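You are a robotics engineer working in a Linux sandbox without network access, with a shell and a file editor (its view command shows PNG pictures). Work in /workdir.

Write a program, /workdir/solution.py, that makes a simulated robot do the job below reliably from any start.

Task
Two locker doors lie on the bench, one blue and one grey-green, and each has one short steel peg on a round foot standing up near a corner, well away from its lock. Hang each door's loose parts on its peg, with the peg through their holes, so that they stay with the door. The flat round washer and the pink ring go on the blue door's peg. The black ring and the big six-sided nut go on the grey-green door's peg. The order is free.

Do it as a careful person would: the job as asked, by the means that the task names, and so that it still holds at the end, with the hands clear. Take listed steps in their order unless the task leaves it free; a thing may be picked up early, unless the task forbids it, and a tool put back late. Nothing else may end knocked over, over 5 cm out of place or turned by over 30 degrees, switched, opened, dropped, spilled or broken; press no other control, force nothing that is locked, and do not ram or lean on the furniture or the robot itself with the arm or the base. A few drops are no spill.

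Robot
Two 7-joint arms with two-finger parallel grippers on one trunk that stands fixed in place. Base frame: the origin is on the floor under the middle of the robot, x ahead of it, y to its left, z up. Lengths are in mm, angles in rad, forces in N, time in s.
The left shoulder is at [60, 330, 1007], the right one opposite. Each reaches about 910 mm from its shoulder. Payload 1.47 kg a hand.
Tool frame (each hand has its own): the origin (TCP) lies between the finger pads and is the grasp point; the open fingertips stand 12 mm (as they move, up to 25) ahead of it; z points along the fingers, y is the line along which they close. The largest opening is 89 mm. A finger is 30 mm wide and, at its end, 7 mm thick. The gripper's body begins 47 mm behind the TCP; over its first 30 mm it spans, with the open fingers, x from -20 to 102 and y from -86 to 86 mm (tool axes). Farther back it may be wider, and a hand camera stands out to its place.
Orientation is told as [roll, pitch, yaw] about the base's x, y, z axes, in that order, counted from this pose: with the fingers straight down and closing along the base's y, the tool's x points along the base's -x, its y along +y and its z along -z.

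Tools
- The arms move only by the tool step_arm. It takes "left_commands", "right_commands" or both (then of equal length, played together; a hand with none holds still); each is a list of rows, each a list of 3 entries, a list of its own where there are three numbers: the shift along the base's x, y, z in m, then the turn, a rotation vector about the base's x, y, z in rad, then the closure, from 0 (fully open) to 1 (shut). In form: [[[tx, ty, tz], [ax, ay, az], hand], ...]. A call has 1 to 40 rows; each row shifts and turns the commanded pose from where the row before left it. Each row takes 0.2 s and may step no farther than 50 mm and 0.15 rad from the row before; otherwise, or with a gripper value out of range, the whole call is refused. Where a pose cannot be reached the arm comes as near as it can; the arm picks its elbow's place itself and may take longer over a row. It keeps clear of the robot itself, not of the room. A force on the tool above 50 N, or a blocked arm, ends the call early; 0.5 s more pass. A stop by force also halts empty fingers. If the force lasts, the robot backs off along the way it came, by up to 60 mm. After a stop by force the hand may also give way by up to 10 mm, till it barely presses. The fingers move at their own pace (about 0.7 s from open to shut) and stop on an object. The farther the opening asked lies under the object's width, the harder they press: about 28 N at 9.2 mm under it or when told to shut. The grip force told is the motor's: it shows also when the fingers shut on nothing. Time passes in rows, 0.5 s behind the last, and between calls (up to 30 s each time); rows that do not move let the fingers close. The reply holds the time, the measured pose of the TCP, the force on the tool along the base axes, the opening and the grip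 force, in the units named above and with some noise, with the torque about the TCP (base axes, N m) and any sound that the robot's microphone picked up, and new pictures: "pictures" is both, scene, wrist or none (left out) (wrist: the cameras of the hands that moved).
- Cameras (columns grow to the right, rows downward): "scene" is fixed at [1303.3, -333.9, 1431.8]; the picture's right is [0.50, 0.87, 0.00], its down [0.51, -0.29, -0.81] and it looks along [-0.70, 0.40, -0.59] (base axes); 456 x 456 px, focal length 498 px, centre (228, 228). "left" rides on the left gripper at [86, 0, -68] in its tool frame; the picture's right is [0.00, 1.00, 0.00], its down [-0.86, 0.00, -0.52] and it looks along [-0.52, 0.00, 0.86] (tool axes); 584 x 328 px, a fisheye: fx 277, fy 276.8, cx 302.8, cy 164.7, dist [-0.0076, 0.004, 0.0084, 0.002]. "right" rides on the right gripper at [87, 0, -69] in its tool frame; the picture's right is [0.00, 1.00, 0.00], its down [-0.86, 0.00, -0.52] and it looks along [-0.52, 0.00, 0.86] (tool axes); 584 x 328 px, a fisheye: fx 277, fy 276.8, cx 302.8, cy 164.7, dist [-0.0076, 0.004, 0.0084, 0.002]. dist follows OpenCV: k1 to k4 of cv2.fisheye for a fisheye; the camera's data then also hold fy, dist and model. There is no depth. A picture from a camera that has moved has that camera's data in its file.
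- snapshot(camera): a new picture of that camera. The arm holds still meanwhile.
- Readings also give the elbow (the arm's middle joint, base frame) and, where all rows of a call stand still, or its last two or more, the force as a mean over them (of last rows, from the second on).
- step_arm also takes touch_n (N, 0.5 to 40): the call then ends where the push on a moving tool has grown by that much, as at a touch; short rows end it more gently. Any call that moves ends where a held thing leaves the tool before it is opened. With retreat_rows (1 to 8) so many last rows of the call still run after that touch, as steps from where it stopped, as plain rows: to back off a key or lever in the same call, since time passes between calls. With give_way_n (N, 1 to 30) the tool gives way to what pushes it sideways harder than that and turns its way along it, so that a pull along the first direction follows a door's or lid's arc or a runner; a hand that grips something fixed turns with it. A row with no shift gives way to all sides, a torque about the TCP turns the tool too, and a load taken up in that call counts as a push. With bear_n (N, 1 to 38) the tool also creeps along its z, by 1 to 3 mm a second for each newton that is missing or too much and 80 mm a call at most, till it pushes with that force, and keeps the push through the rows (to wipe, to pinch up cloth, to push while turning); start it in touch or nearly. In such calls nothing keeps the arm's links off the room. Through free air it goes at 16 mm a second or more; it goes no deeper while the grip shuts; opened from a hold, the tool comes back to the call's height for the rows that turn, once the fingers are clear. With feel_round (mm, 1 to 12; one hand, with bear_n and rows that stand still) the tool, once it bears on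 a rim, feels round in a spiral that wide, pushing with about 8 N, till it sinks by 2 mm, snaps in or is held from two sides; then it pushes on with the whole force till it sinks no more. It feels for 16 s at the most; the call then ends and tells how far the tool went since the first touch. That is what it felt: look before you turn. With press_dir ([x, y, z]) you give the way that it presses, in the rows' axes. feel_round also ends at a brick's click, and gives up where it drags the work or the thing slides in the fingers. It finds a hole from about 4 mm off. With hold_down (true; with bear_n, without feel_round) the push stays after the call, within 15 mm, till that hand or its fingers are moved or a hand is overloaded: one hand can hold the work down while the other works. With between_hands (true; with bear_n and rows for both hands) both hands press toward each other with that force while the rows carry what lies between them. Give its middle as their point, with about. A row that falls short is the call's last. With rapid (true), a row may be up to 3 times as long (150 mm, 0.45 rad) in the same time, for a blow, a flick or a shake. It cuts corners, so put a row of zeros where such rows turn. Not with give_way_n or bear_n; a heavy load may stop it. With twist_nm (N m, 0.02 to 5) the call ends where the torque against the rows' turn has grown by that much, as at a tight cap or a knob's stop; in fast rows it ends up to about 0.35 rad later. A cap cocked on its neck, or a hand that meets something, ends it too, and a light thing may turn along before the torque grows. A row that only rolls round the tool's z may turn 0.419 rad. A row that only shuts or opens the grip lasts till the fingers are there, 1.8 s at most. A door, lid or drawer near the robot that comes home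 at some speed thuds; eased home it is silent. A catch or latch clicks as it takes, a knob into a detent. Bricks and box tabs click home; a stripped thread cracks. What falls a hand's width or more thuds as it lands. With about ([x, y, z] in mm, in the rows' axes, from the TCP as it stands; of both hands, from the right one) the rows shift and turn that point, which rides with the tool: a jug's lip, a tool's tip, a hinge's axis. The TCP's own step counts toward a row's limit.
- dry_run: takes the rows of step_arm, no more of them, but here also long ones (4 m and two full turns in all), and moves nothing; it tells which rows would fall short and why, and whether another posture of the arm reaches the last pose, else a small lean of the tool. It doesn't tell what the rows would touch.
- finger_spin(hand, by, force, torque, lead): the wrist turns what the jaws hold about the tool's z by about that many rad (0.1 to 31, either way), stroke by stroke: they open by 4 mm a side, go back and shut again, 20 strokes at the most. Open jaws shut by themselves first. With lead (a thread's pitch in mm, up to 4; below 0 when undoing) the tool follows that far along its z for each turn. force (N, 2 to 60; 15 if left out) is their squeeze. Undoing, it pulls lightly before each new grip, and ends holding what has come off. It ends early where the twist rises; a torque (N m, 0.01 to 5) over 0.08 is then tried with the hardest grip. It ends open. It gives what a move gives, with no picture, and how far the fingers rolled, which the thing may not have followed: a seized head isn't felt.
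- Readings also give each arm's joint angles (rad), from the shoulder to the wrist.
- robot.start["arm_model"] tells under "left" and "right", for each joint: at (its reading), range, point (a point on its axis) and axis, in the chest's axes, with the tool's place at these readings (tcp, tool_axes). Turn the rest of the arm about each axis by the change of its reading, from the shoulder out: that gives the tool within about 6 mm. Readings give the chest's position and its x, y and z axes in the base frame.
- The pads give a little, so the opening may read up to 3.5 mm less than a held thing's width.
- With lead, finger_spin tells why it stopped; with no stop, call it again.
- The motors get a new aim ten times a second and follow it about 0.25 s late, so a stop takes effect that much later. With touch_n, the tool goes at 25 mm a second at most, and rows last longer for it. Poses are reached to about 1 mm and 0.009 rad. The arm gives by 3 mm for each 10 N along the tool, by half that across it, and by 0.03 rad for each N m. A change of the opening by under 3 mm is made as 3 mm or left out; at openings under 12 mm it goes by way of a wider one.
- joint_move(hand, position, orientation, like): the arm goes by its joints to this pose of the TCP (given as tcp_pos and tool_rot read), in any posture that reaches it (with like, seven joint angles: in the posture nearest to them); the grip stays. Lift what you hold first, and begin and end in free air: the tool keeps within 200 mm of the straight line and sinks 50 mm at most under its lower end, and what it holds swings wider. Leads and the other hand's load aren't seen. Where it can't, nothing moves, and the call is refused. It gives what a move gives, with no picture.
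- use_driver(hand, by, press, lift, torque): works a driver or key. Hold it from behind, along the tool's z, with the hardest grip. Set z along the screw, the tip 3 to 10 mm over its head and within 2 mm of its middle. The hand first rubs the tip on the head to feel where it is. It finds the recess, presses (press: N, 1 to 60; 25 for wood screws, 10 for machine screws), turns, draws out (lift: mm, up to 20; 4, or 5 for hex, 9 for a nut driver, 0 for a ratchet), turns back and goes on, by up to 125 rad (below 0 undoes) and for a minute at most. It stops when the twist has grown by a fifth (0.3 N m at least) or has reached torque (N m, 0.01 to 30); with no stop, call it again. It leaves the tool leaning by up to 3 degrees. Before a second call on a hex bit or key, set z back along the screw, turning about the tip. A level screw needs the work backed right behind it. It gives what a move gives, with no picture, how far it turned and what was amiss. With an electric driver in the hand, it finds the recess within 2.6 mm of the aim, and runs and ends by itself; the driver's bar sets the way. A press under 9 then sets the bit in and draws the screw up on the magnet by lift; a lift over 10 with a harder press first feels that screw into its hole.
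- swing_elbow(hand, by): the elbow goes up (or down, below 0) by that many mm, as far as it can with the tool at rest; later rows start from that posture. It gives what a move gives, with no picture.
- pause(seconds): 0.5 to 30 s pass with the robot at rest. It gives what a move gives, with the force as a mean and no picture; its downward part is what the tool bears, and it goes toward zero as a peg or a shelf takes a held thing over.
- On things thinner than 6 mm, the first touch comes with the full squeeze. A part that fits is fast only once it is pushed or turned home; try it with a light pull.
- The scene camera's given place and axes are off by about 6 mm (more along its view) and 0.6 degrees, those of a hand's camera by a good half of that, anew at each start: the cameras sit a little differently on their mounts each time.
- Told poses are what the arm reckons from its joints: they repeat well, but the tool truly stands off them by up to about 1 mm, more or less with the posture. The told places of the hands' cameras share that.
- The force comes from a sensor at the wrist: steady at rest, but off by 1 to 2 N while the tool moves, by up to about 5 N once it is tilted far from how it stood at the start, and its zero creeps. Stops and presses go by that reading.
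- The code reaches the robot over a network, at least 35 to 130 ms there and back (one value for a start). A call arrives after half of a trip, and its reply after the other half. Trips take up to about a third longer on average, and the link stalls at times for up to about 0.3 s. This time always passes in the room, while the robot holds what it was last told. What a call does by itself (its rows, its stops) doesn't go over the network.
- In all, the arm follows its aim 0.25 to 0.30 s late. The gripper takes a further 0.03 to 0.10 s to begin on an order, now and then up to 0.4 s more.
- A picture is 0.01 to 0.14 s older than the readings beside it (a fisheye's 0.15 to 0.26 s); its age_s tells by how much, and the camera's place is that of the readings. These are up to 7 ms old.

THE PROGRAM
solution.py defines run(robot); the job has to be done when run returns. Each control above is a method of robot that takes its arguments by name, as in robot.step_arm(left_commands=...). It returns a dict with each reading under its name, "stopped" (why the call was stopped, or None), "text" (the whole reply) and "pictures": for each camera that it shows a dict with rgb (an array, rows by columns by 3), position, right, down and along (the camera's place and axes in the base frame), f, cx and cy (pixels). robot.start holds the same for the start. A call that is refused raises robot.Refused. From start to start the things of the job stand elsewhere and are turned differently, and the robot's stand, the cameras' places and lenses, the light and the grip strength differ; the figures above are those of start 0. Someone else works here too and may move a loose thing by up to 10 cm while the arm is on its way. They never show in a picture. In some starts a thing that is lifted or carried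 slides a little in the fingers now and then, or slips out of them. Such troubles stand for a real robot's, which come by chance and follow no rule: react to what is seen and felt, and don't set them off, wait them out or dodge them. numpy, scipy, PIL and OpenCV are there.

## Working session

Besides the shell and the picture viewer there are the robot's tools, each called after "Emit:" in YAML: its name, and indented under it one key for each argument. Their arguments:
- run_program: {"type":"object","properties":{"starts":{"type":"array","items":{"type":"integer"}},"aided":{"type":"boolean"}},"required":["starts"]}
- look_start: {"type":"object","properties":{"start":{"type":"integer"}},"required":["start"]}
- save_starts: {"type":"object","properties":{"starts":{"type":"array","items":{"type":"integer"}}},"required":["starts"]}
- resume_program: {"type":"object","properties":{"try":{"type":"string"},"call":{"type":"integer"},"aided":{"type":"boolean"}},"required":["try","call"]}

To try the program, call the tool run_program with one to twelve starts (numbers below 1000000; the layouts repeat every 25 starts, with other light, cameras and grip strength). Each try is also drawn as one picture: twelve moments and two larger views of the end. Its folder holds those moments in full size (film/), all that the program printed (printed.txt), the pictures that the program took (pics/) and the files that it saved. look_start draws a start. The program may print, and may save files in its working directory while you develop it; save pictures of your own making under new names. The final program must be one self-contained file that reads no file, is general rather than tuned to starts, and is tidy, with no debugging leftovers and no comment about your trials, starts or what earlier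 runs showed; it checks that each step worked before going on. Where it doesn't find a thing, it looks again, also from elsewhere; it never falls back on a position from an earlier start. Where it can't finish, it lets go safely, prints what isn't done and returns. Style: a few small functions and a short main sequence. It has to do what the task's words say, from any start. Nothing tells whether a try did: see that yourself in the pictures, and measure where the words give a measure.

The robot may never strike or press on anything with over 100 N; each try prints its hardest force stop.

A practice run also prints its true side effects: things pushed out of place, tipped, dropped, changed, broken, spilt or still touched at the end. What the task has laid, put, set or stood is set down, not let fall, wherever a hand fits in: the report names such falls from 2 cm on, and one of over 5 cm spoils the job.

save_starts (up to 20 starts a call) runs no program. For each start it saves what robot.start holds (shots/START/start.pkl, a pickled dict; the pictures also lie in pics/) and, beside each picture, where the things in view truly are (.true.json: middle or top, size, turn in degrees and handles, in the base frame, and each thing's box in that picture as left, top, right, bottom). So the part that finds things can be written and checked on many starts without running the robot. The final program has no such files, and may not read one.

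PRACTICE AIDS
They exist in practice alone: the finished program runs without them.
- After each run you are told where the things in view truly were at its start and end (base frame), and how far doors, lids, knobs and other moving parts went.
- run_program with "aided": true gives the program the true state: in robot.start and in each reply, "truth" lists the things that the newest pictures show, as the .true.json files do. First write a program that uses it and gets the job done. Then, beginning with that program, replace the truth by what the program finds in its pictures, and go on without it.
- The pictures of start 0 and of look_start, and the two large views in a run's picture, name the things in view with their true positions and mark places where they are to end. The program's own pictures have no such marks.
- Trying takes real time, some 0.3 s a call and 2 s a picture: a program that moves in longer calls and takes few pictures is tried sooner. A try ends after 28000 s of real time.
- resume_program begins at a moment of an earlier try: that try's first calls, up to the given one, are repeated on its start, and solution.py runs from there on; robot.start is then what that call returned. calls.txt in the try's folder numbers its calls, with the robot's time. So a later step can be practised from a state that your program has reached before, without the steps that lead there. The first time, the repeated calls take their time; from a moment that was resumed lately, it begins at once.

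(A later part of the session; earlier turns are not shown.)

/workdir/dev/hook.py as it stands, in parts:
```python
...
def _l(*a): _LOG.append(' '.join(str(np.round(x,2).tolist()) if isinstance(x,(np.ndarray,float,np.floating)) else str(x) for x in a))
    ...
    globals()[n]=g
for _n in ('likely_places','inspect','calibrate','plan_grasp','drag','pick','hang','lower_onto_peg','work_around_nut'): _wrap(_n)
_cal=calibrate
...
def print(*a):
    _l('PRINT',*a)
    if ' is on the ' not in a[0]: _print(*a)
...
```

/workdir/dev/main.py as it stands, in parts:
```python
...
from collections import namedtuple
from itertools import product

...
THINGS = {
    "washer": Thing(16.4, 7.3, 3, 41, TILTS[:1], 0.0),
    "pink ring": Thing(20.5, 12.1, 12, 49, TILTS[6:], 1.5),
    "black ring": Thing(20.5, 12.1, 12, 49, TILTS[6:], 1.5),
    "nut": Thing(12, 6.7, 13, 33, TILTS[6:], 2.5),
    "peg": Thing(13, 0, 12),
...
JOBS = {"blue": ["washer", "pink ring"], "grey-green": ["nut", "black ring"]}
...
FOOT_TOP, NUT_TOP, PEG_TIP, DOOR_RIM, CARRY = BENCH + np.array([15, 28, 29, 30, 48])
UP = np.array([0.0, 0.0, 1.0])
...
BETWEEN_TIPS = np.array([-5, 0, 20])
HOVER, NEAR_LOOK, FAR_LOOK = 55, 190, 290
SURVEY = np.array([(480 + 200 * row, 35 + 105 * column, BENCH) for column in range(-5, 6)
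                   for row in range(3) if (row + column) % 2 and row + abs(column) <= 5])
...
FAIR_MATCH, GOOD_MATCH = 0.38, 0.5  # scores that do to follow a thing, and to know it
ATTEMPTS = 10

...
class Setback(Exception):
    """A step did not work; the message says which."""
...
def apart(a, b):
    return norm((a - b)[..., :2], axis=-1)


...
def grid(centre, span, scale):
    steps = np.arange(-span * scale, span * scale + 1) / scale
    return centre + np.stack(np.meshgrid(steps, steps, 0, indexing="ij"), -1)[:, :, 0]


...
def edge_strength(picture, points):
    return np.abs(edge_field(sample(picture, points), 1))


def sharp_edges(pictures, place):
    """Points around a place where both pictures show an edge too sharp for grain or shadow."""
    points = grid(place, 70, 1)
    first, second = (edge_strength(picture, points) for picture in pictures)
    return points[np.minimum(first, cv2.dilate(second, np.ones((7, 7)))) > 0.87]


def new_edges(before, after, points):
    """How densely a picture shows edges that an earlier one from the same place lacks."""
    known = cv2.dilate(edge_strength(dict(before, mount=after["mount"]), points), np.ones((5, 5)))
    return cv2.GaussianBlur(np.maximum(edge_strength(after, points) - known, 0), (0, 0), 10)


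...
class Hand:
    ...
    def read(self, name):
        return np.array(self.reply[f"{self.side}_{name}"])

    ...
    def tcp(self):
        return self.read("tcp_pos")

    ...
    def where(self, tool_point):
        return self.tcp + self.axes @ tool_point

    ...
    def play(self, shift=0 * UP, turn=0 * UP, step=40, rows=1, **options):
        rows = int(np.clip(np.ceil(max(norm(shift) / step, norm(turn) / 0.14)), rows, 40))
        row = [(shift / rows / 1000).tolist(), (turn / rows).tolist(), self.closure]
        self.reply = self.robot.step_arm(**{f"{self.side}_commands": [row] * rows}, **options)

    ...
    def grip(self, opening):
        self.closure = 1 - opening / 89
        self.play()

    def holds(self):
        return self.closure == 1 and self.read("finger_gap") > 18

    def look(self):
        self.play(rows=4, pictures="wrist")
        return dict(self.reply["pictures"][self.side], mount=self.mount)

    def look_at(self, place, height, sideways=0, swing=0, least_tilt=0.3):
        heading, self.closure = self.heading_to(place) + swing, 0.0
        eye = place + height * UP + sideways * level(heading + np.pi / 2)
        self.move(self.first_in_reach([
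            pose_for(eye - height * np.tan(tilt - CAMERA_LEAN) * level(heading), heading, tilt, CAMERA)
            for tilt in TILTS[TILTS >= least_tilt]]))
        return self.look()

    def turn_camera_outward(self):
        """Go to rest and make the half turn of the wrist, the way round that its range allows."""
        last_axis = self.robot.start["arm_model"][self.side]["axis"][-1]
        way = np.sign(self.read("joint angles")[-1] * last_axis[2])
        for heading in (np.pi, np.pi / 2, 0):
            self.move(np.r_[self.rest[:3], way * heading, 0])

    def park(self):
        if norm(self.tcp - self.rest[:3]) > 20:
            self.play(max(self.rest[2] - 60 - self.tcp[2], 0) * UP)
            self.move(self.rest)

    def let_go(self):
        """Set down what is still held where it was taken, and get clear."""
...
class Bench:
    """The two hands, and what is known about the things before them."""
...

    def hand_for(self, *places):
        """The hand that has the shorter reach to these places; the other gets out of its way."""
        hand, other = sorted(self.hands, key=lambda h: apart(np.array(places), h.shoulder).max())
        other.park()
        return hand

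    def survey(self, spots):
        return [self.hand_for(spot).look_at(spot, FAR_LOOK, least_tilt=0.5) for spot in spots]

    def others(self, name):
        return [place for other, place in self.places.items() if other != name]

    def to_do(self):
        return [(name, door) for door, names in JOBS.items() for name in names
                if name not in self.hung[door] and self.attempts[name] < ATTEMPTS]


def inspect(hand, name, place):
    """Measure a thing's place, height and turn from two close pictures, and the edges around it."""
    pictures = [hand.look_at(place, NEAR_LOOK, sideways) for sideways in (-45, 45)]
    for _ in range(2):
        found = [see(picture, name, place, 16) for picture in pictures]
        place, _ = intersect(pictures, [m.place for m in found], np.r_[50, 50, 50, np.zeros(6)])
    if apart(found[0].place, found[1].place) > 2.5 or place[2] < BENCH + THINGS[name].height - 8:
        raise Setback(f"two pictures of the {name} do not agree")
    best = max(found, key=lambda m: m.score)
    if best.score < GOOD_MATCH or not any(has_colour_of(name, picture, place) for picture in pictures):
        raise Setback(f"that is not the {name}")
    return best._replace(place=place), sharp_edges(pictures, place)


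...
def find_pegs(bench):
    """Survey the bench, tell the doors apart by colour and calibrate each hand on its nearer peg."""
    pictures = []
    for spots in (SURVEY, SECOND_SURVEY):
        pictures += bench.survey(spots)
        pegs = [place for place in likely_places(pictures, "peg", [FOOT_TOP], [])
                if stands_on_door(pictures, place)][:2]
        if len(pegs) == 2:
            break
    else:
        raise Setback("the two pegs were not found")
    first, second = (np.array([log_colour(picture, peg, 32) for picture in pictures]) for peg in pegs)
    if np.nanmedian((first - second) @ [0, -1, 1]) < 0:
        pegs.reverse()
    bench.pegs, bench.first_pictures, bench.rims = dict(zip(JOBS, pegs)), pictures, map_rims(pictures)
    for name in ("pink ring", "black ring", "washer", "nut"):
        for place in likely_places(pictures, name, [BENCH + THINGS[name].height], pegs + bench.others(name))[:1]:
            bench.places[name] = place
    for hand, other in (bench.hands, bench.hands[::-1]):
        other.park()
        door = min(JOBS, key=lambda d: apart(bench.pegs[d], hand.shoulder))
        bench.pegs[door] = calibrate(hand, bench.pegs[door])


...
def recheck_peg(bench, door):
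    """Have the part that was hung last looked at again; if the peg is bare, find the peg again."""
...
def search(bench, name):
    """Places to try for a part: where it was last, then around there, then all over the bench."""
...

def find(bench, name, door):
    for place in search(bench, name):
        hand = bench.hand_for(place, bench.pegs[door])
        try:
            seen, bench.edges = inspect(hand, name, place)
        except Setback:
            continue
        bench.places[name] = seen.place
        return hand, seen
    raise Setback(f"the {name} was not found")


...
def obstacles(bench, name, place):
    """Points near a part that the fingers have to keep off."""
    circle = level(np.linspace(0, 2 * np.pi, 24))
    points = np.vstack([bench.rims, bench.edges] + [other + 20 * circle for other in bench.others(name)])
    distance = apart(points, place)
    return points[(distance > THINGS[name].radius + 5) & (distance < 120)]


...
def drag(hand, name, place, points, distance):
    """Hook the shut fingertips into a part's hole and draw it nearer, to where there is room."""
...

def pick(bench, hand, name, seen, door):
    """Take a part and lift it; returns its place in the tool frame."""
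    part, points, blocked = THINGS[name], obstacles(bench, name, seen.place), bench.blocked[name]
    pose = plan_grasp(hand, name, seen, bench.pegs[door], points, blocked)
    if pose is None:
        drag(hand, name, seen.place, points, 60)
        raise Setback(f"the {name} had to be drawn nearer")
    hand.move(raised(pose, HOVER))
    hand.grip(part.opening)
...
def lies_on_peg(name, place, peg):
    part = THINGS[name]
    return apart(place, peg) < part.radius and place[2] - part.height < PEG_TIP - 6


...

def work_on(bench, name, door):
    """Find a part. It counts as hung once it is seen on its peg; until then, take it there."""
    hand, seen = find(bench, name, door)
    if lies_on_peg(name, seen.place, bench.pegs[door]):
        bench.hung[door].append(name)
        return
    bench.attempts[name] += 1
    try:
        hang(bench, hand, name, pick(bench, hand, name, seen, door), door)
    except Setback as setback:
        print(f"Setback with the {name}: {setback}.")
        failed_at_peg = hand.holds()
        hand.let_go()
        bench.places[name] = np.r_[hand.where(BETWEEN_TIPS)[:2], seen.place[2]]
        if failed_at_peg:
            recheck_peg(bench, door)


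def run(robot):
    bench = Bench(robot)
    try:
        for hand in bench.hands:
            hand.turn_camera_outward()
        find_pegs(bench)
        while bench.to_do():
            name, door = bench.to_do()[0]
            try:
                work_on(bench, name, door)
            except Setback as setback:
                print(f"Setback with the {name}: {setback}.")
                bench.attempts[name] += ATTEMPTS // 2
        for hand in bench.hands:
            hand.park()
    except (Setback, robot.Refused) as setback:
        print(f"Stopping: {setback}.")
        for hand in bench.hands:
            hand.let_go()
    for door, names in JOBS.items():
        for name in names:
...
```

```bash
cd /workdir && python3 - <<'EOF'
s=open('dev/main.py').read()
def rep(a,b):
    global s
    assert s.count(a)==1,(s.count(a),a)
    s=s.replace(a,b)
rep('''    """How densely a picture shows edges that an earlier one from the same place lacks."""
    known = cv2.dilate(edge_strength(dict(before, mount=after["mount"]), points), np.ones((5, 5)))
    return cv2.GaussianBlur(np.maximum(edge_strength(after, points) - known, 0), (0, 0), 10)
''','''    """The edges in a picture that an earlier one from the same place lacks."""
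    known = cv2.dilate(edge_strength(dict(before, mount=after["mount"]), points), np.ones((5, 5)))
    return np.maximum(edge_strength(after, points) - known, 0)
''')
rep('''    def turn_camera_outward(self):''','''    def look_closely(self, place):
        return [self.look_at(place, NEAR_LOOK, sideways) for sideways in (-45, 45)]

    def turn_camera_outward(self):''')
rep('''    pictures = [hand.look_at(place, NEAR_LOOK, sideways) for sideways in (-45, 45)]
''','''    pictures = hand.look_closely(place)
''')
rep('''        bench.places[name] = seen.place
        return hand, seen
    raise Setback(f"the {name} was not found")
''','''        bench.places[name] = seen.place
        return seen
    return None
''')
rep('''def find(bench, name, door):
    for place in search(bench, name):
        hand = bench.hand_for(place, bench.pegs[door])
        try:
            seen, bench.edges = inspect(hand, name, place)
''','''def find(bench, name, door):
    for place in search(bench, name):
        try:
            seen, bench.edges = inspect(bench.hand_for(place, bench.pegs[door]), name, place)
''')
rep('''    def hand_for(self, *places):
        """The hand that has the shorter reach to these places; the other gets out of its way."""
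        hand, other = sorted(self.hands, key=lambda h: apart(np.array(places), h.shoulder).max())
        other.park()
        return hand
''','''    def hand_for(self, *places):
        """The hand that has the shorter reach to these places; the other gets out of its way."""
        self.hands.sort(key=lambda hand: apart(np.array(places), hand.shoulder).max())
        self.hands[1].park()
        return self.hand

    @property
    def hand(self):
        """The hand that is at work."""
        return self.hands[0]
''')
rep('''def pick(bench, hand, name, seen, door):''','''def lay_flat(bench, name):
    """A part that is not found may lean or stand on edge: drag what is new near its last place."""
    if name in bench.places:
        nearest = np.argsort(apart(SURVEY, bench.places[name]))[:3]
        points = grid(np.r_[bench.places[name][:2], FOOT_TOP], 150, 1)
        change = sum(new_edges(bench.first_pictures[view], picture, points)
                     for view, picture in zip(nearest, bench.survey(SURVEY[nearest])))
        for other in bench.others(name):
            change[apart(points, other) < 32] = 0
        change = cv2.GaussianBlur(change, (0, 0), THINGS[name].radius)
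        if change.max() > 0.08:
            place = points.reshape(-1, 3)[change.argmax()]
            bench.edges = sharp_edges(bench.hand_for(place).look_closely(place), place)
            drag(bench.hand, name, place, obstacles(bench, name, place), 35)
            raise Setback(f"the {name} had to be laid flat")


def pick(bench, hand, name, seen, door):''')
i=s.index('def work_on(')
s=s[:i]+'''def work_on(bench, name, door):
    """Find a part. It counts as hung once it is seen on its peg; until then, take it there."""
    seen = find(bench, name, door)
    if seen and lies_on_peg(name, seen.place, bench.pegs[door]):
        bench.hung[door].append(name)
        return
    bench.attempts[name] += 1 if seen else 2
    try:
        if seen:
            hang(bench, bench.hand, name, pick(bench, bench.hand, name, seen, door), door)
        else:
            lay_flat(bench, name)
    except Setback as setback:
        print(f"Setback with the {name}: {setback}.")
        failed_at_peg = bench.hand.holds()
        bench.hand.let_go()
        bench.places[name][:2] = bench.hand.where(BETWEEN_TIPS)[:2]
        if failed_at_peg:
            recheck_peg(bench, door)


def run(robot):
    bench = Bench(robot)
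    try:
        for hand in bench.hands:
            hand.turn_camera_outward()
        find_pegs(bench)
        while bench.to_do():
            work_on(bench, *bench.to_do()[0])
        for hand in bench.hands:
            hand.park()
    except (Setback, robot.Refused) as setback:
        print(f"Stopping: {setback}.")
        bench.hand.let_go()
    for door, names in JOBS.items():
        for name in names:
            print(f"The {name} is {'on' if name in bench.hung[door] else 'NOT seen on'} the {door} door's peg.")
'''
rep('''    for hand, other in (bench.hands, bench.hands[::-1]):
        other.park()
        door = min(JOBS, key=lambda d: apart(bench.pegs[d], hand.shoulder))
''','''    for hand, other in permutations(bench.hands):
        other.park()
        door = min(JOBS, key=lambda d: apart(bench.pegs[d], hand.shoulder))
''')
rep("from itertools import product","from itertools import permutations, product")
rep("ATTEMPTS = 10","ATTEMPTS = 14")
open('dev/main.py','w').write(s)
h=open('dev/hook.py').read()
h=h.replace("'drag','pick'","'drag','lay_flat','pick'")
open('dev/hook.py','w').write(h)
EOF
cat > dev/lean.py <<'EOF'

# ======== practice only: let each part tip off a rim once ========
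_dropped=set(); _hang=hang
def hang(bench,hand,name,held,door):
    if name not in _dropped and hand.holds():
        _dropped.add(name); peg=bench.pegs[door]
        rng=np.random.default_rng(int(abs(hand.tcp[0]*1000+hand.tcp[1]*37)))
        over=rng.uniform(.2,.6)*THINGS[name].radius; k=rng.integers(4); a=rng.uniform(-40,30)
        off=[(a,65+over),(a,50-over),(-90-over,a-40),(-75+over,a-60)][k]
        goal=np.r_[peg[:2]+off,CARRY+THINGS[name].height]
        hand.play(goal-hand.where(held)); hand.play(-rng.uniform(9,15)*UP)
        _l('DROP',name,k,hand.where(held)-peg)
        if hand.holds(): hand.grip(THINGS[name].opening+8); hand.play(20*UP); hand.grip(0); hand.look()
        _l('DROPPED',_T.get(name))
    return _hang(bench,hand,name,held,door)
EOF
cat dev/main.py dev/hook.py dev/lean.py > solution.py && python3 -m py_compile solution.py
```

```text
(no output)
```

Emit:
run_program:
  starts: [25,27,33]
  aided: true

```text
start 25: the program ran to its end; ended at 4241 s after 2071 calls; force stops 0; side effects: big nut tipped; black ring tipped; picture: runs/017_start25/film.png
truly, at the start (base frame, mm): washer middle [722.0, 383.0, 781.0], turned 85.0 degrees; blue locker door's stay stud middle [754.0, 145.0, 796.0], turned -90.0 degrees; handle ring middle [624.0, 8.0, 786.0], turned -152.0 degrees; black handle ring middle [850.0, -165.0, 786.0], turned -94.0 degrees; teal locker door's stay stud middle [754.0, -325.0, 796.0], turned -90.0 degrees; big nut middle [692.0, -120.0, 786.0], turned -154.0 degrees
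truly, at the end (base frame, mm): washer middle [654.0, 75.0, 795.0], turned 59.0 degrees; blue locker door's stay stud middle [754.0, 145.0, 796.0], turned -90.0 degrees; handle ring middle [754.0, 145.0, 801.0], turned 175.0 degrees; black handle ring middle [754.0, -326.0, 801.0], turned -36.0 degrees; teal locker door's stay stud middle [754.0, -325.0, 796.0], turned -90.0 degrees; big nut middle [685.0, -136.0, 792.0], turned 152.0 degrees; near latch rod of the teal locker door middle [756.0, -483.0, 793.0], slid to 0.0 (shut 0.0, open 16.0)
truly, parts that move: near latch rod of the teal locker door slides from 0 (shut) to 16 (open) mm: 0 at the start, 0 to 0 on the way, 0 at the end; middle bench drawer slides from 0 (shut) to 328 (open) mm: 0 at the start, 0 to 0 on the way, 0 at the end; near latch rod of the blue locker door slides from 0 (shut) to 16 (open) mm: 0 at the start, 0 to 0 on the way, 0 at the end; far latch rod of the teal locker door slides from 0 (shut) to 16 (open) mm: 0 at the start, 0 to 0 on the way, 0 at the end; right bench drawer slides from 0 (shut) to 328 (open) mm: 0 at the start, 0 to 0 on the way, 0 at the end; latch spindle of the blue locker door turns from 0 (shut) to 60 (open) degrees: 0 at the start, 0 to 0 on the way, 0 at the end; far latch rod of the blue locker door slides from 0 (shut) to 16 (open) mm: -0 at the start, -0 to -0 on the way, 0 at the end; left bench drawer slides from 0 (shut) to 328 (open) mm: 0 at the start, 0 to 0 on the way, 0 at the end
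Setback with the washer: the washer slipped out of the fingers.
Setback with the washer: the washer had to be laid flat.
Setback with the washer: the washer had to be laid flat.
Setback with the washer: the washer had to be laid flat.
Setback with the washer: the washer had to be laid flat.
Setback with the washer: the washer had to be laid flat.
Setback with the washer: the washer had to be laid flat.
Setback with the washer: the washer had to be laid flat.
Setback with the pink ring: the pink ring slipped out of the fingers.
Setback with the nut: the nut slipped out of the fingers.
Setback with the nut: the nut had to be laid flat.
Setback with the nut: the nut had to be laid flat.
Setback with the nut: the nut had to be laid flat.
Setback with the nut: the nut had to be laid flat.
Setback with the nut: the nut had to be laid flat.
Setback with the nut: the nut had to be laid flat.
Setback with the nut: the nut had to be laid flat.
Setback with the black ring: the fingers did not get the black ring.
Setback with the black ring: the black ring slipped out of the fingers.
Setback with the black ring: the black ring had to be laid flat.
Setback with the black ring: the black ring had to be laid flat.
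The washer is NOT seen on the blue door's peg.
The nut is NOT seen on the grey-green door's peg.
TRUE washer [-100, -70] z774 t59 | pink ring [0, 0] z795 t0 | nut [-69, 189] z774 t90 | black ring [0, -1] z795 t180

start 27: the program ran to its end; ended at 2797 s after 1438 calls; force stops 0; side effects: pink ring tipped; black ring tipped; picture: runs/017_start27/film.png
truly, at the start (base frame, mm): washer middle [532.0, 281.0, 781.0], turned 55.0 degrees; blue locker door's stay stud middle [655.0, 145.0, 796.0], turned -90.0 degrees; handle ring middle [655.0, -182.0, 786.0], turned 6.0 degrees; black handle ring middle [897.0, -198.0, 786.0], turned 122.0 degrees; teal locker door's stay stud middle [655.0, -325.0, 796.0], turned -90.0 degrees; big nut middle [686.0, -129.0, 786.0], turned -2.0 degrees; near latch rod of the blue locker door middle [657.0, -13.0, 793.0], slid to 0.0 (shut 0.0, open 16.0); slotted screw middle [695.0, -455.0, 822.0], turned 90.0 degrees; near latch rod of the teal locker door middle [657.0, -483.0, 793.0], slid to 0.0 (shut 0.0, open 16.0); middle bench drawer middle [640.0, -190.0, 650.0], slid to 0.0 (shut 0.0, open 328.0); left bench drawer middle [641.0, 303.0, 650.0], slid to 0.0 (shut 0.0, open 328.0); blue locker door middle [795.0, 60.0, 795.0], turned -90.0 degrees; latch spindle of the blue locker door middle [795.0, 15.0, 809.0], turned to 0.0 degrees (shut 0.0, open 60.0)
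truly, at the end (base frame, mm): washer middle [655.0, 146.0, 796.0], turned 87.0 degrees; blue locker door's stay stud middle [655.0, 145.0, 796.0], turned -90.0 degrees; handle ring middle [629.0, 180.0, 801.0], turned 0.0 degrees; black handle ring middle [590.0, -383.0, 801.0], turned 134.0 degrees; teal locker door's stay stud middle [655.0, -325.0, 796.0], turned -90.0 degrees; big nut middle [656.0, -326.0, 801.0], turned 60.0 degrees; near latch rod of the teal locker door middle [657.0, -483.0, 793.0], slid to 0.0 (shut 0.0, open 16.0); slotted screw middle [695.0, -455.0, 822.0], turned 90.0 degrees; lock cover middle [795.0, -455.0, 804.0], turned -90.0 degrees; teal locker door middle [795.0, -410.0, 795.0], turned -90.0 degrees; right bench drawer middle [640.0, -684.0, 650.0], slid to 0.0 (shut 0.0, open 328.0)
truly, parts that move: near latch rod of the blue locker door slides from 0 (shut) to 16 (open) mm: 0 at the start, 0 to 0 on the way, 0 at the end; near latch rod of the teal locker door slides from 0 (shut) to 16 (open) mm: 0 at the start, 0 to 0 on the way, 0 at the end; middle bench drawer slides from 0 (shut) to 328 (open) mm: 0 at the start, 0 to 0 on the way, 0 at the end; left bench drawer slides from 0 (shut) to 328 (open) mm: 0 at the start, 0 to 0 on the way, 0 at the end; latch spindle of the blue locker door turns from 0 (shut) to 60 (open) degrees: 0 at the start, 0 to 0 on the way, 0 at the end; right bench drawer slides from 0 (shut) to 328 (open) mm: 0 at the start, 0 to 0 on the way, 0 at the end; far latch rod of the teal locker door slides from 0 (shut) to 16 (open) mm: 0 at the start, 0 to 0 on the way, 0 at the end; far latch rod of the blue locker door slides from 0 (shut) to 16 (open) mm: -0 at the start, -0 to -0 on the way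, 0 at the end
Setback with the washer: the fingers did not get the washer.
Setback with the washer: the washer slipped out of the fingers.
Setback with the pink ring: the pink ring slipped out of the fingers.
Setback with the pink ring: the pink ring had to be laid flat.
Setback with the pink ring: the pink ring had to be laid flat.
Setback with the pink ring: the pink ring had to be laid flat.
Setback with the pink ring: the pink ring had to be laid flat.
Setback with the pink ring: the pink ring had to be laid flat.
Setback with the pink ring: the pink ring had to be laid flat.
Setback with the pink ring: the pink ring had to be laid flat.
Setback with the nut: the nut slipped out of the fingers.
Setback with the nut: there was no room for the fingers beside the nut.
Setback with the black ring: the black ring slipped out of the fingers.
Setback with the black ring: the black ring had to be laid flat.
Setback with the black ring: there was no room for the fingers beside the black ring.
Setback with the black ring: there was no room for the fingers beside the black ring.
Setback with the black ring: there was no room for the fingers beside the black ring.
Setback with the black ring: there was no room for the fingers beside the black ring.
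Setback with the black ring: there was no room for the fingers beside the black ring.
Setback with the black ring: there was no room for the fingers beside the black ring.
Setback with the black ring: there was no room for the fingers beside the black ring.
Setback with the black ring: there was no room for the fingers beside the black ring.
Setback with the black ring: there was no room for the fingers beside the black ring.
Setback with the black ring: there was no room for the fingers beside the black ring.
Setback with the black ring: there was no room for the fingers beside the black ring.
The pink ring is NOT seen on the blue door's peg.
The black ring is NOT seen on the grey-green door's peg.
TRUE washer [0, 1] z795 t0 | pink ring [-26, 35] z783 t55 | nut [1, -1] z795 t0 | black ring [-65, -58] z776 t56

start 33: the program ran to its end; ended at 1173 s after 595 calls; force stops 0; side effects: pink ring tipped; big nut tipped; picture: runs/017_start33/film.png
truly, at the start (base frame, mm): washer middle [664.0, 369.0, 781.0], turned 79.0 degrees; blue locker door's stay stud middle [591.0, 145.0, 796.0], turned -90.0 degrees; handle ring middle [728.0, -143.0, 786.0], turned -111.0 degrees; black handle ring middle [906.0, -168.0, 786.0], turned -151.0 degrees; teal locker door's stay stud middle [591.0, -325.0, 796.0], turned -90.0 degrees; big nut middle [537.0, -160.0, 786.0], turned 75.0 degrees; near latch rod of the blue locker door middle [593.0, -13.0, 793.0], slid to 0.0 (shut 0.0, open 16.0); near latch rod of the teal locker door middle [593.0, -483.0, 793.0], slid to 0.0 (shut 0.0, open 16.0); latch spindle of the blue locker door middle [731.0, 15.0, 809.0], turned to 0.0 degrees (shut 0.0, open 60.0); blue locker door middle [731.0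, 60.0, 795.0], turned -90.0 degrees
truly, at the end (base frame, mm): washer middle [525.0, 61.0, 784.0], turned 56.0 degrees; blue locker door's stay stud middle [591.0, 145.0, 796.0], turned -90.0 degrees; handle ring middle [591.0, 145.0, 801.0], turned 131.0 degrees; black handle ring middle [906.0, -168.0, 786.0], turned -151.0 degrees; teal locker door's stay stud middle [591.0, -325.0, 796.0], turned -90.0 degrees; big nut middle [571.0, -292.0, 795.0], turned 2.0 degrees; lock cover middle [731.0, -455.0, 804.0], turned -90.0 degrees; teal locker door middle [731.0, -410.0, 795.0], turned -90.0 degrees; slotted screw middle [831.0, -455.0, 817.0], turned -90.0 degrees; near latch rod of the teal locker door middle [593.0, -483.0, 793.0], slid to 0.0 (shut 0.0, open 16.0); far latch rod of the teal locker door middle [869.0, -483.0, 793.0], slid to 0.0 (shut 0.0, open 16.0); hardwood block middle [811.0, -635.0, 805.0], turned -177.0 degrees; middle bench drawer middle [640.0, -190.0, 650.0], slid to 0.0 (shut 0.0, open 328.0); key plate middle [931.0, -595.0, 782.0], turned -168.0 degrees; latch spindle of the blue locker door middle [731.0, 15.0, 809.0], turned to 0.0 degrees (shut 0.0, open 60.0); near latch rod of the blue locker door middle [593.0, -13.0, 793.0], slid to 0.0 (shut 0.0, open 16.0)
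truly, parts that move: near latch rod of the blue locker door slides from 0 (shut) to 16 (open) mm: 0 at the start, 0 to 0 on the way, 0 at the end; near latch rod of the teal locker door slides from 0 (shut) to 16 (open) mm: 0 at the start, 0 to 0 on the way, 0 at the end; latch spindle of the blue locker door turns from 0 (shut) to 60 (open) degrees: 0 at the start, 0 to 0 on the way, 0 at the end; right bench drawer slides from 0 (shut) to 328 (open) mm: 0 at the start, 0 to 0 on the way, 0 at the end; far latch rod of the teal locker door slides from 0 (shut) to 16 (open) mm: 0 at the start, 0 to 0 on the way, 0 at the end; middle bench drawer slides from 0 (shut) to 328 (open) mm: 0 at the start, 0 to 0 on the way, 0 at the end; far latch rod of the blue locker door slides from 0 (shut) to 16 (open) mm: -0 at the start, -0 to -0 on the way, 0 at the end; left bench drawer slides from 0 (shut) to 328 (open) mm: 0 at the start, 0 to 0 on the way, 0 at the end
Setback with the washer: the washer slipped out of the fingers.
Setback with the washer: there was no room for the fingers beside the washer.
Setback with the washer: there was no room for the fingers beside the washer.
Setback with the washer: there was no room for the fingers beside the washer.
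Setback with the washer: there was no room for the fingers beside the washer.
Setback with the washer: there was no room for the fingers beside the washer.
Setback with the washer: there was no room for the fingers beside the washer.
Setback with the washer: there was no room for the fingers beside the washer.
Setback with the washer: there was no room for the fingers beside the washer.
Setback with the washer: there was no room for the fingers beside the washer.
Setback with the washer: there was no room for the fingers beside the washer.
Setback with the washer: there was no room for the fingers beside the washer.
Setback with the washer: there was no room for the fingers beside the washer.
Setback with the washer: there was no room for the fingers beside the washer.
Setback with the pink ring: the pink ring slipped out of the fingers.
Setback with the pink ring: the pink ring had to be laid flat.
Setback with the nut: the nut slipped out of the fingers.
Setback with the nut: the nut had to be laid flat.
Stopping: the right hand fell short of its goal.
The washer is NOT seen on the blue door's peg.
The nut is NOT seen on the grey-green door's peg.
The black ring is NOT seen on the grey-green door's peg.
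TRUE washer [-66, -84] z783 t0 | pink ring [0, 0] z795 t180 | nut [-20, 33] z783 t90 | black ring [315, 157] z780 t0
```

```bash
cd /workdir && cat > dev/drags.sh <<'EOF'
# usage: drags.sh run  -> compact list of drops and drags
grep -A5 '^DROPPED\|^DRAG [a-z]' runs/$1/log.txt | grep '^DROPPED\|^DRAG [a-z]\|gap 0.0' | sed -E "s/ q \[[^]]*\]//; s/, / /g; s/'size.*'yaw'/yaw/; s/'//g; s/STOP stopped in (row [0-9]+).*(now l|now|one)/STOP/; s/rot \[[^]]*\] gap 0.0//; s/^ *[0-9.]+ [lr] tcp/   /; s/ +/ /g" | awk '/^DRAG/{printf "\n%s",$0; n=0; next} /^DROPPED/{printf "\n%s",$0; n=9; next} {n++; if(n==2||n==3) printf " |%s",$0}' | cut -c1-210
EOF
bash dev/drags.sh 017_start25 | awk 'NR<6 || NR>9&&NR<15 || NR>18'; bash dev/drags.sh 017_start27 | awk 'NR<7 || NR>10&&NR<17'; bash dev/drags.sh 017_start33 | awk 'NR<5 || NR>9'; tail -12 runs/017_start33/log.txt | cut -c1-200
```

```text
DROPPED {name: washer centre: [655.0 75.0 795.0] yaw: 64.0 tilt: 61 foot_top_z: [774.0 816.0]}
DRAG washer [649.95 84.26 795.0] | [647.8 85.1 828.4] F [0.5 -0.2 0.3] STOP was(655,75,774 y63 t60) | [613.2 85.2 827.2] F [0.6 0.0 -0.1] 
DRAG washer [649.99 83.12 795.0] | [648.1 84.4 828.7] F [0.1 -0.3 0.6] STOP was(655,75,774 y63 t60) | [613.5 84.3 827.7] F [0.4 0.0 0.8] 
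DRAG washer [649.15 83.23 795.0] | [647.2 84.0 827.8] F [0.7 -0.7 1.2] STOP was(655,75,774 y62 t60) | [612.4 84.5 826.5] F [1.0 -0.3 0.6] 
DROPPED {name: handle ring centre: [697.0 85.0 789.0] yaw: -167.0 tilt: 0 foot_top_z: [783.0 795.0]}
DRAG nut [678.65 -139.19 795.0] | [677.1 -139.1 832.5] F [0.4 0.3 -0.8] STOP nut(683,-137,774 y151 t90) | [644.4 -153.2 831.3] F [0.4 0.2 -1.6] 
DRAG nut [679.61 -139.06 795.0] | [677.7 -139.4 832.6] F [0.5 0.1 -1.5] STOP nut(685,-136,774 y152 t90) | [644.6 -152.6 831.3] F [0.5 -0.4 -2.1] 
DRAG nut [679.02 -139.28 795.0] | [677.1 -139.6 832.8] F [-0.1 -0.1 -1.7] STOP nut(684,-137,774 y152 t90) | [644.4 -152.6 831.7] F [0.1 0.1 -2.2] 
DRAG nut [679.24 -139.43 795.0] | [677.7 -139.5 832.6] F [0.5 0.4 -1.2] STOP nut(684,-137,774 y153 t90) | [645.1 -153.0 831.4] F [0.4 0.2 -2.2] 
DRAG black ring [641.67 -396.57 795.0] | [640.0 -396.8 844.1] F [-0.4 0.7 -1.0] STOP bla(646,-399,771 y-55 t90) | [627.2 -364.2 842.9] F [0.0 0.6 -1.3] bla(637,-381,780 y-64 t90)
DRAG black ring [634.81 -381.45 795.0] | [633.1 -381.6 844.2] F [0.1 0.5 -0.5] STOP bla(637,-381,780 y-64 t90) | [619.7 -414.1 842.8] F [0.0 0.5 -1.4] bla(629,-401,775 y-54 t125)

DROPPED {name: washer centre: [586.0 250.0 781.0] yaw: 48.0 tilt: 0 foot_top_z: [780.0 783.0]}
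DROPPED {name: handle ring centre: [633.0 180.0 801.0] yaw: 8.0 tilt: 59 foot_top_z: [783.0 820.0]}
DRAG pink ring [623.51 171.54 795.0] | [622.0 172.4 833.9] F [1.3 -0.3 1.2] STOP pin(632,180,783 y-1 t56) | [596.8 146.7 833.1] F [1.2 0.0 0.9] 
DRAG pink ring [623.07 171.69 795.0] | [621.4 171.8 832.9] F [1.5 -1.1 1.1] STOP pin(632,180,783 y0 t56) | [595.9 147.5 831.8] F [1.5 -0.6 0.4] 
DRAG pink ring [622.46 172.2 795.0] | [620.7 171.7 832.9] F [1.1 -0.9 1.5] STOP pin(631,180,784 y0 t53) | [607.7 139.5 832.0] F [1.0 -0.6 0.6] 
DROPPED {name: big nut centre: [645.0 -231.0 786.0] yaw: -1.0 tilt: 0 foot_top_z: [780.0 793.0]}
DRAG nut [643.07 -231.3 793.37] | [641.0 -230.9 819.3] F [1.3 1.5 1.2] STOP nut(644,-231,780 y0 t0) | [623.3 -213.0 818.0] F [1.0 1.2 1.2] nut(626,-213,780 y7 t0)
DROPPED {name: black handle ring centre: [591.0 -384.0 801.0] yaw: 117.0 tilt: 62 foot_top_z: [775.0 828.0]}
DRAG black ring [596.4 -383.82 795.0] | [595.9 -383.2 829.9] F [1.8 1.2 1.1] STOP bla(590,-384,776 y135 t54) | [620.0 -408.5 829.0] F [1.2 1.6 1.0] bla(590,-384,776 y135 t55)
DRAG black ring [588.08 -384.56 801.08] | [587.1 -383.4 843.2] F [2.1 1.1 1.7] STOP bla(591,-384,777 y137 t52) | [605.0 -365.3 841.3] F [1.5 1.3 1.1] bla(590,-384,776 y135 t55)
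DRAG black ring [588.83 -384.93 803.58] | [587.5 -385.1 842.2] F [2.1 1.3 1.5] STOP bla(590,-384,776 y135 t54) | [610.5 -375.4 840.3] F [1.4 1.2 1.4] bla(590,-384,776 y135 t55)

DROPPED {name: washer centre: [525.0 61.0 784.0] yaw: 56.0 tilt: 0 foot_top_z: [783.0 786.0]}
DRAG washer [524.73 59.88 786.16] | [523.3 60.5 824.0] F [0.3 0.0 -0.6] STOP was(525,61,783 y56 t0) | [547.6 60.5 822.8] F [-0.1 0.2 -0.5] was(525,61,783 y56 t0)
DRAG washer [524.54 59.98 785.7] | [524.4 61.3 822.4] F [1.0 0.0 -0.5] STOP was(525,61,783 y56 t0) | [548.4 61.2 820.7] F [0.3 0.1 -0.5] was(525,61,783 y56 t0)
DROPPED {name: handle ring centre: [629.0 173.0 801.0] yaw: -173.0 tilt: 90 foot_top_z: [774.0 827.0]}
DRAG pink ring [626.92 170.43 795.0] | [624.6 170.8 846.6] F [0.6 -0.4 -0.5] STOP pin(629,173,774 y-173 t90) | [649.8 145.9 845.4] F [0.5 0.0 -1.0] 
DROPPED {name: big nut centre: [571.0 -292.0 795.0] yaw: 2.0 tilt: 90 foot_top_z: [783.0 807.0]}
DRAG nut [574.86 -296.72 795.0] | [573.3 -297.2 835.6] F [0.1 -0.3 0.8] STOP nut(571,-292,783 y2 t90) | [548.1 -322.4 834.8] F [0.0 -0.4 0.6] 
  1163.4 r tcp [400.0, -348.0, 968.9] rot [0.01, 0.51, 3.09] gap 88.7 F [0.3, -0.3, 0.3] q [1.9, 0.6, -2.4, 2.5, -2.2, -0.9, 2.2]   
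  1164.9 r tcp [400.1, -347.7, 969.3] rot [0.01, 0.5, 3.09] gap 88.7 F [0.5, -0.1, 0.5] q [1.9, 0.6, -2.4, 2.5, -2.2, -0.9, 2.2]  PIC207 
  1168.2 r tcp [724.8, -348.0, 969.7] rot [-0.0, 0.5, 3.11] gap 88.7 F [0.4, -0.1, 0.3] q [0.2, 1.1, -1.2, 0.5, -2.0, -1.3, 2.9]   
  1169.4 r tcp [724.9, -348.5, 969.7] rot [-0.0, 0.5, 3.11] gap 88.7 F [0.1, -0.2, 0.1] q [0.2, 1.1, -1.2, 0.5, -2.0, -1.3, 2.9]   
  1170.6 r tcp [725.0, -348.3, 968.6] rot [-0.0, 0.5, 3.11] gap 88.7 F [0.3, -0.2, 0.4] q [0.1, 1.2, -1.2, 0.4, -2.0, -1.3, 2.9]   
PRINT Stopping: the right hand fell short of its goal.
  1172.6 r tcp [725.4, -348.5, 967.7] rot [-0.0, 0.5, 3.11] gap 88.7 F [0.3, 0.0, 0.5] q [0.1, 1.2, -1.2, 0.5, -2.0, -1.3, 2.9]   
  1173.4 r tcp [725.4, -348.5, 967.8] rot [-0.0, 0.5, 3.11] gap 88.7 F [0.2, -0.2, 0.5] q [0.1, 1.2, -1.2, 0.5, -2.0, -1.3, 2.9]   
PRINT The washer is NOT seen on the blue door's peg.
PRINT The pink ring is on the blue door's peg.
PRINT The nut is NOT seen on the grey-green door's peg.
PRINT The black ring is NOT seen on the grey-green door's peg.
```

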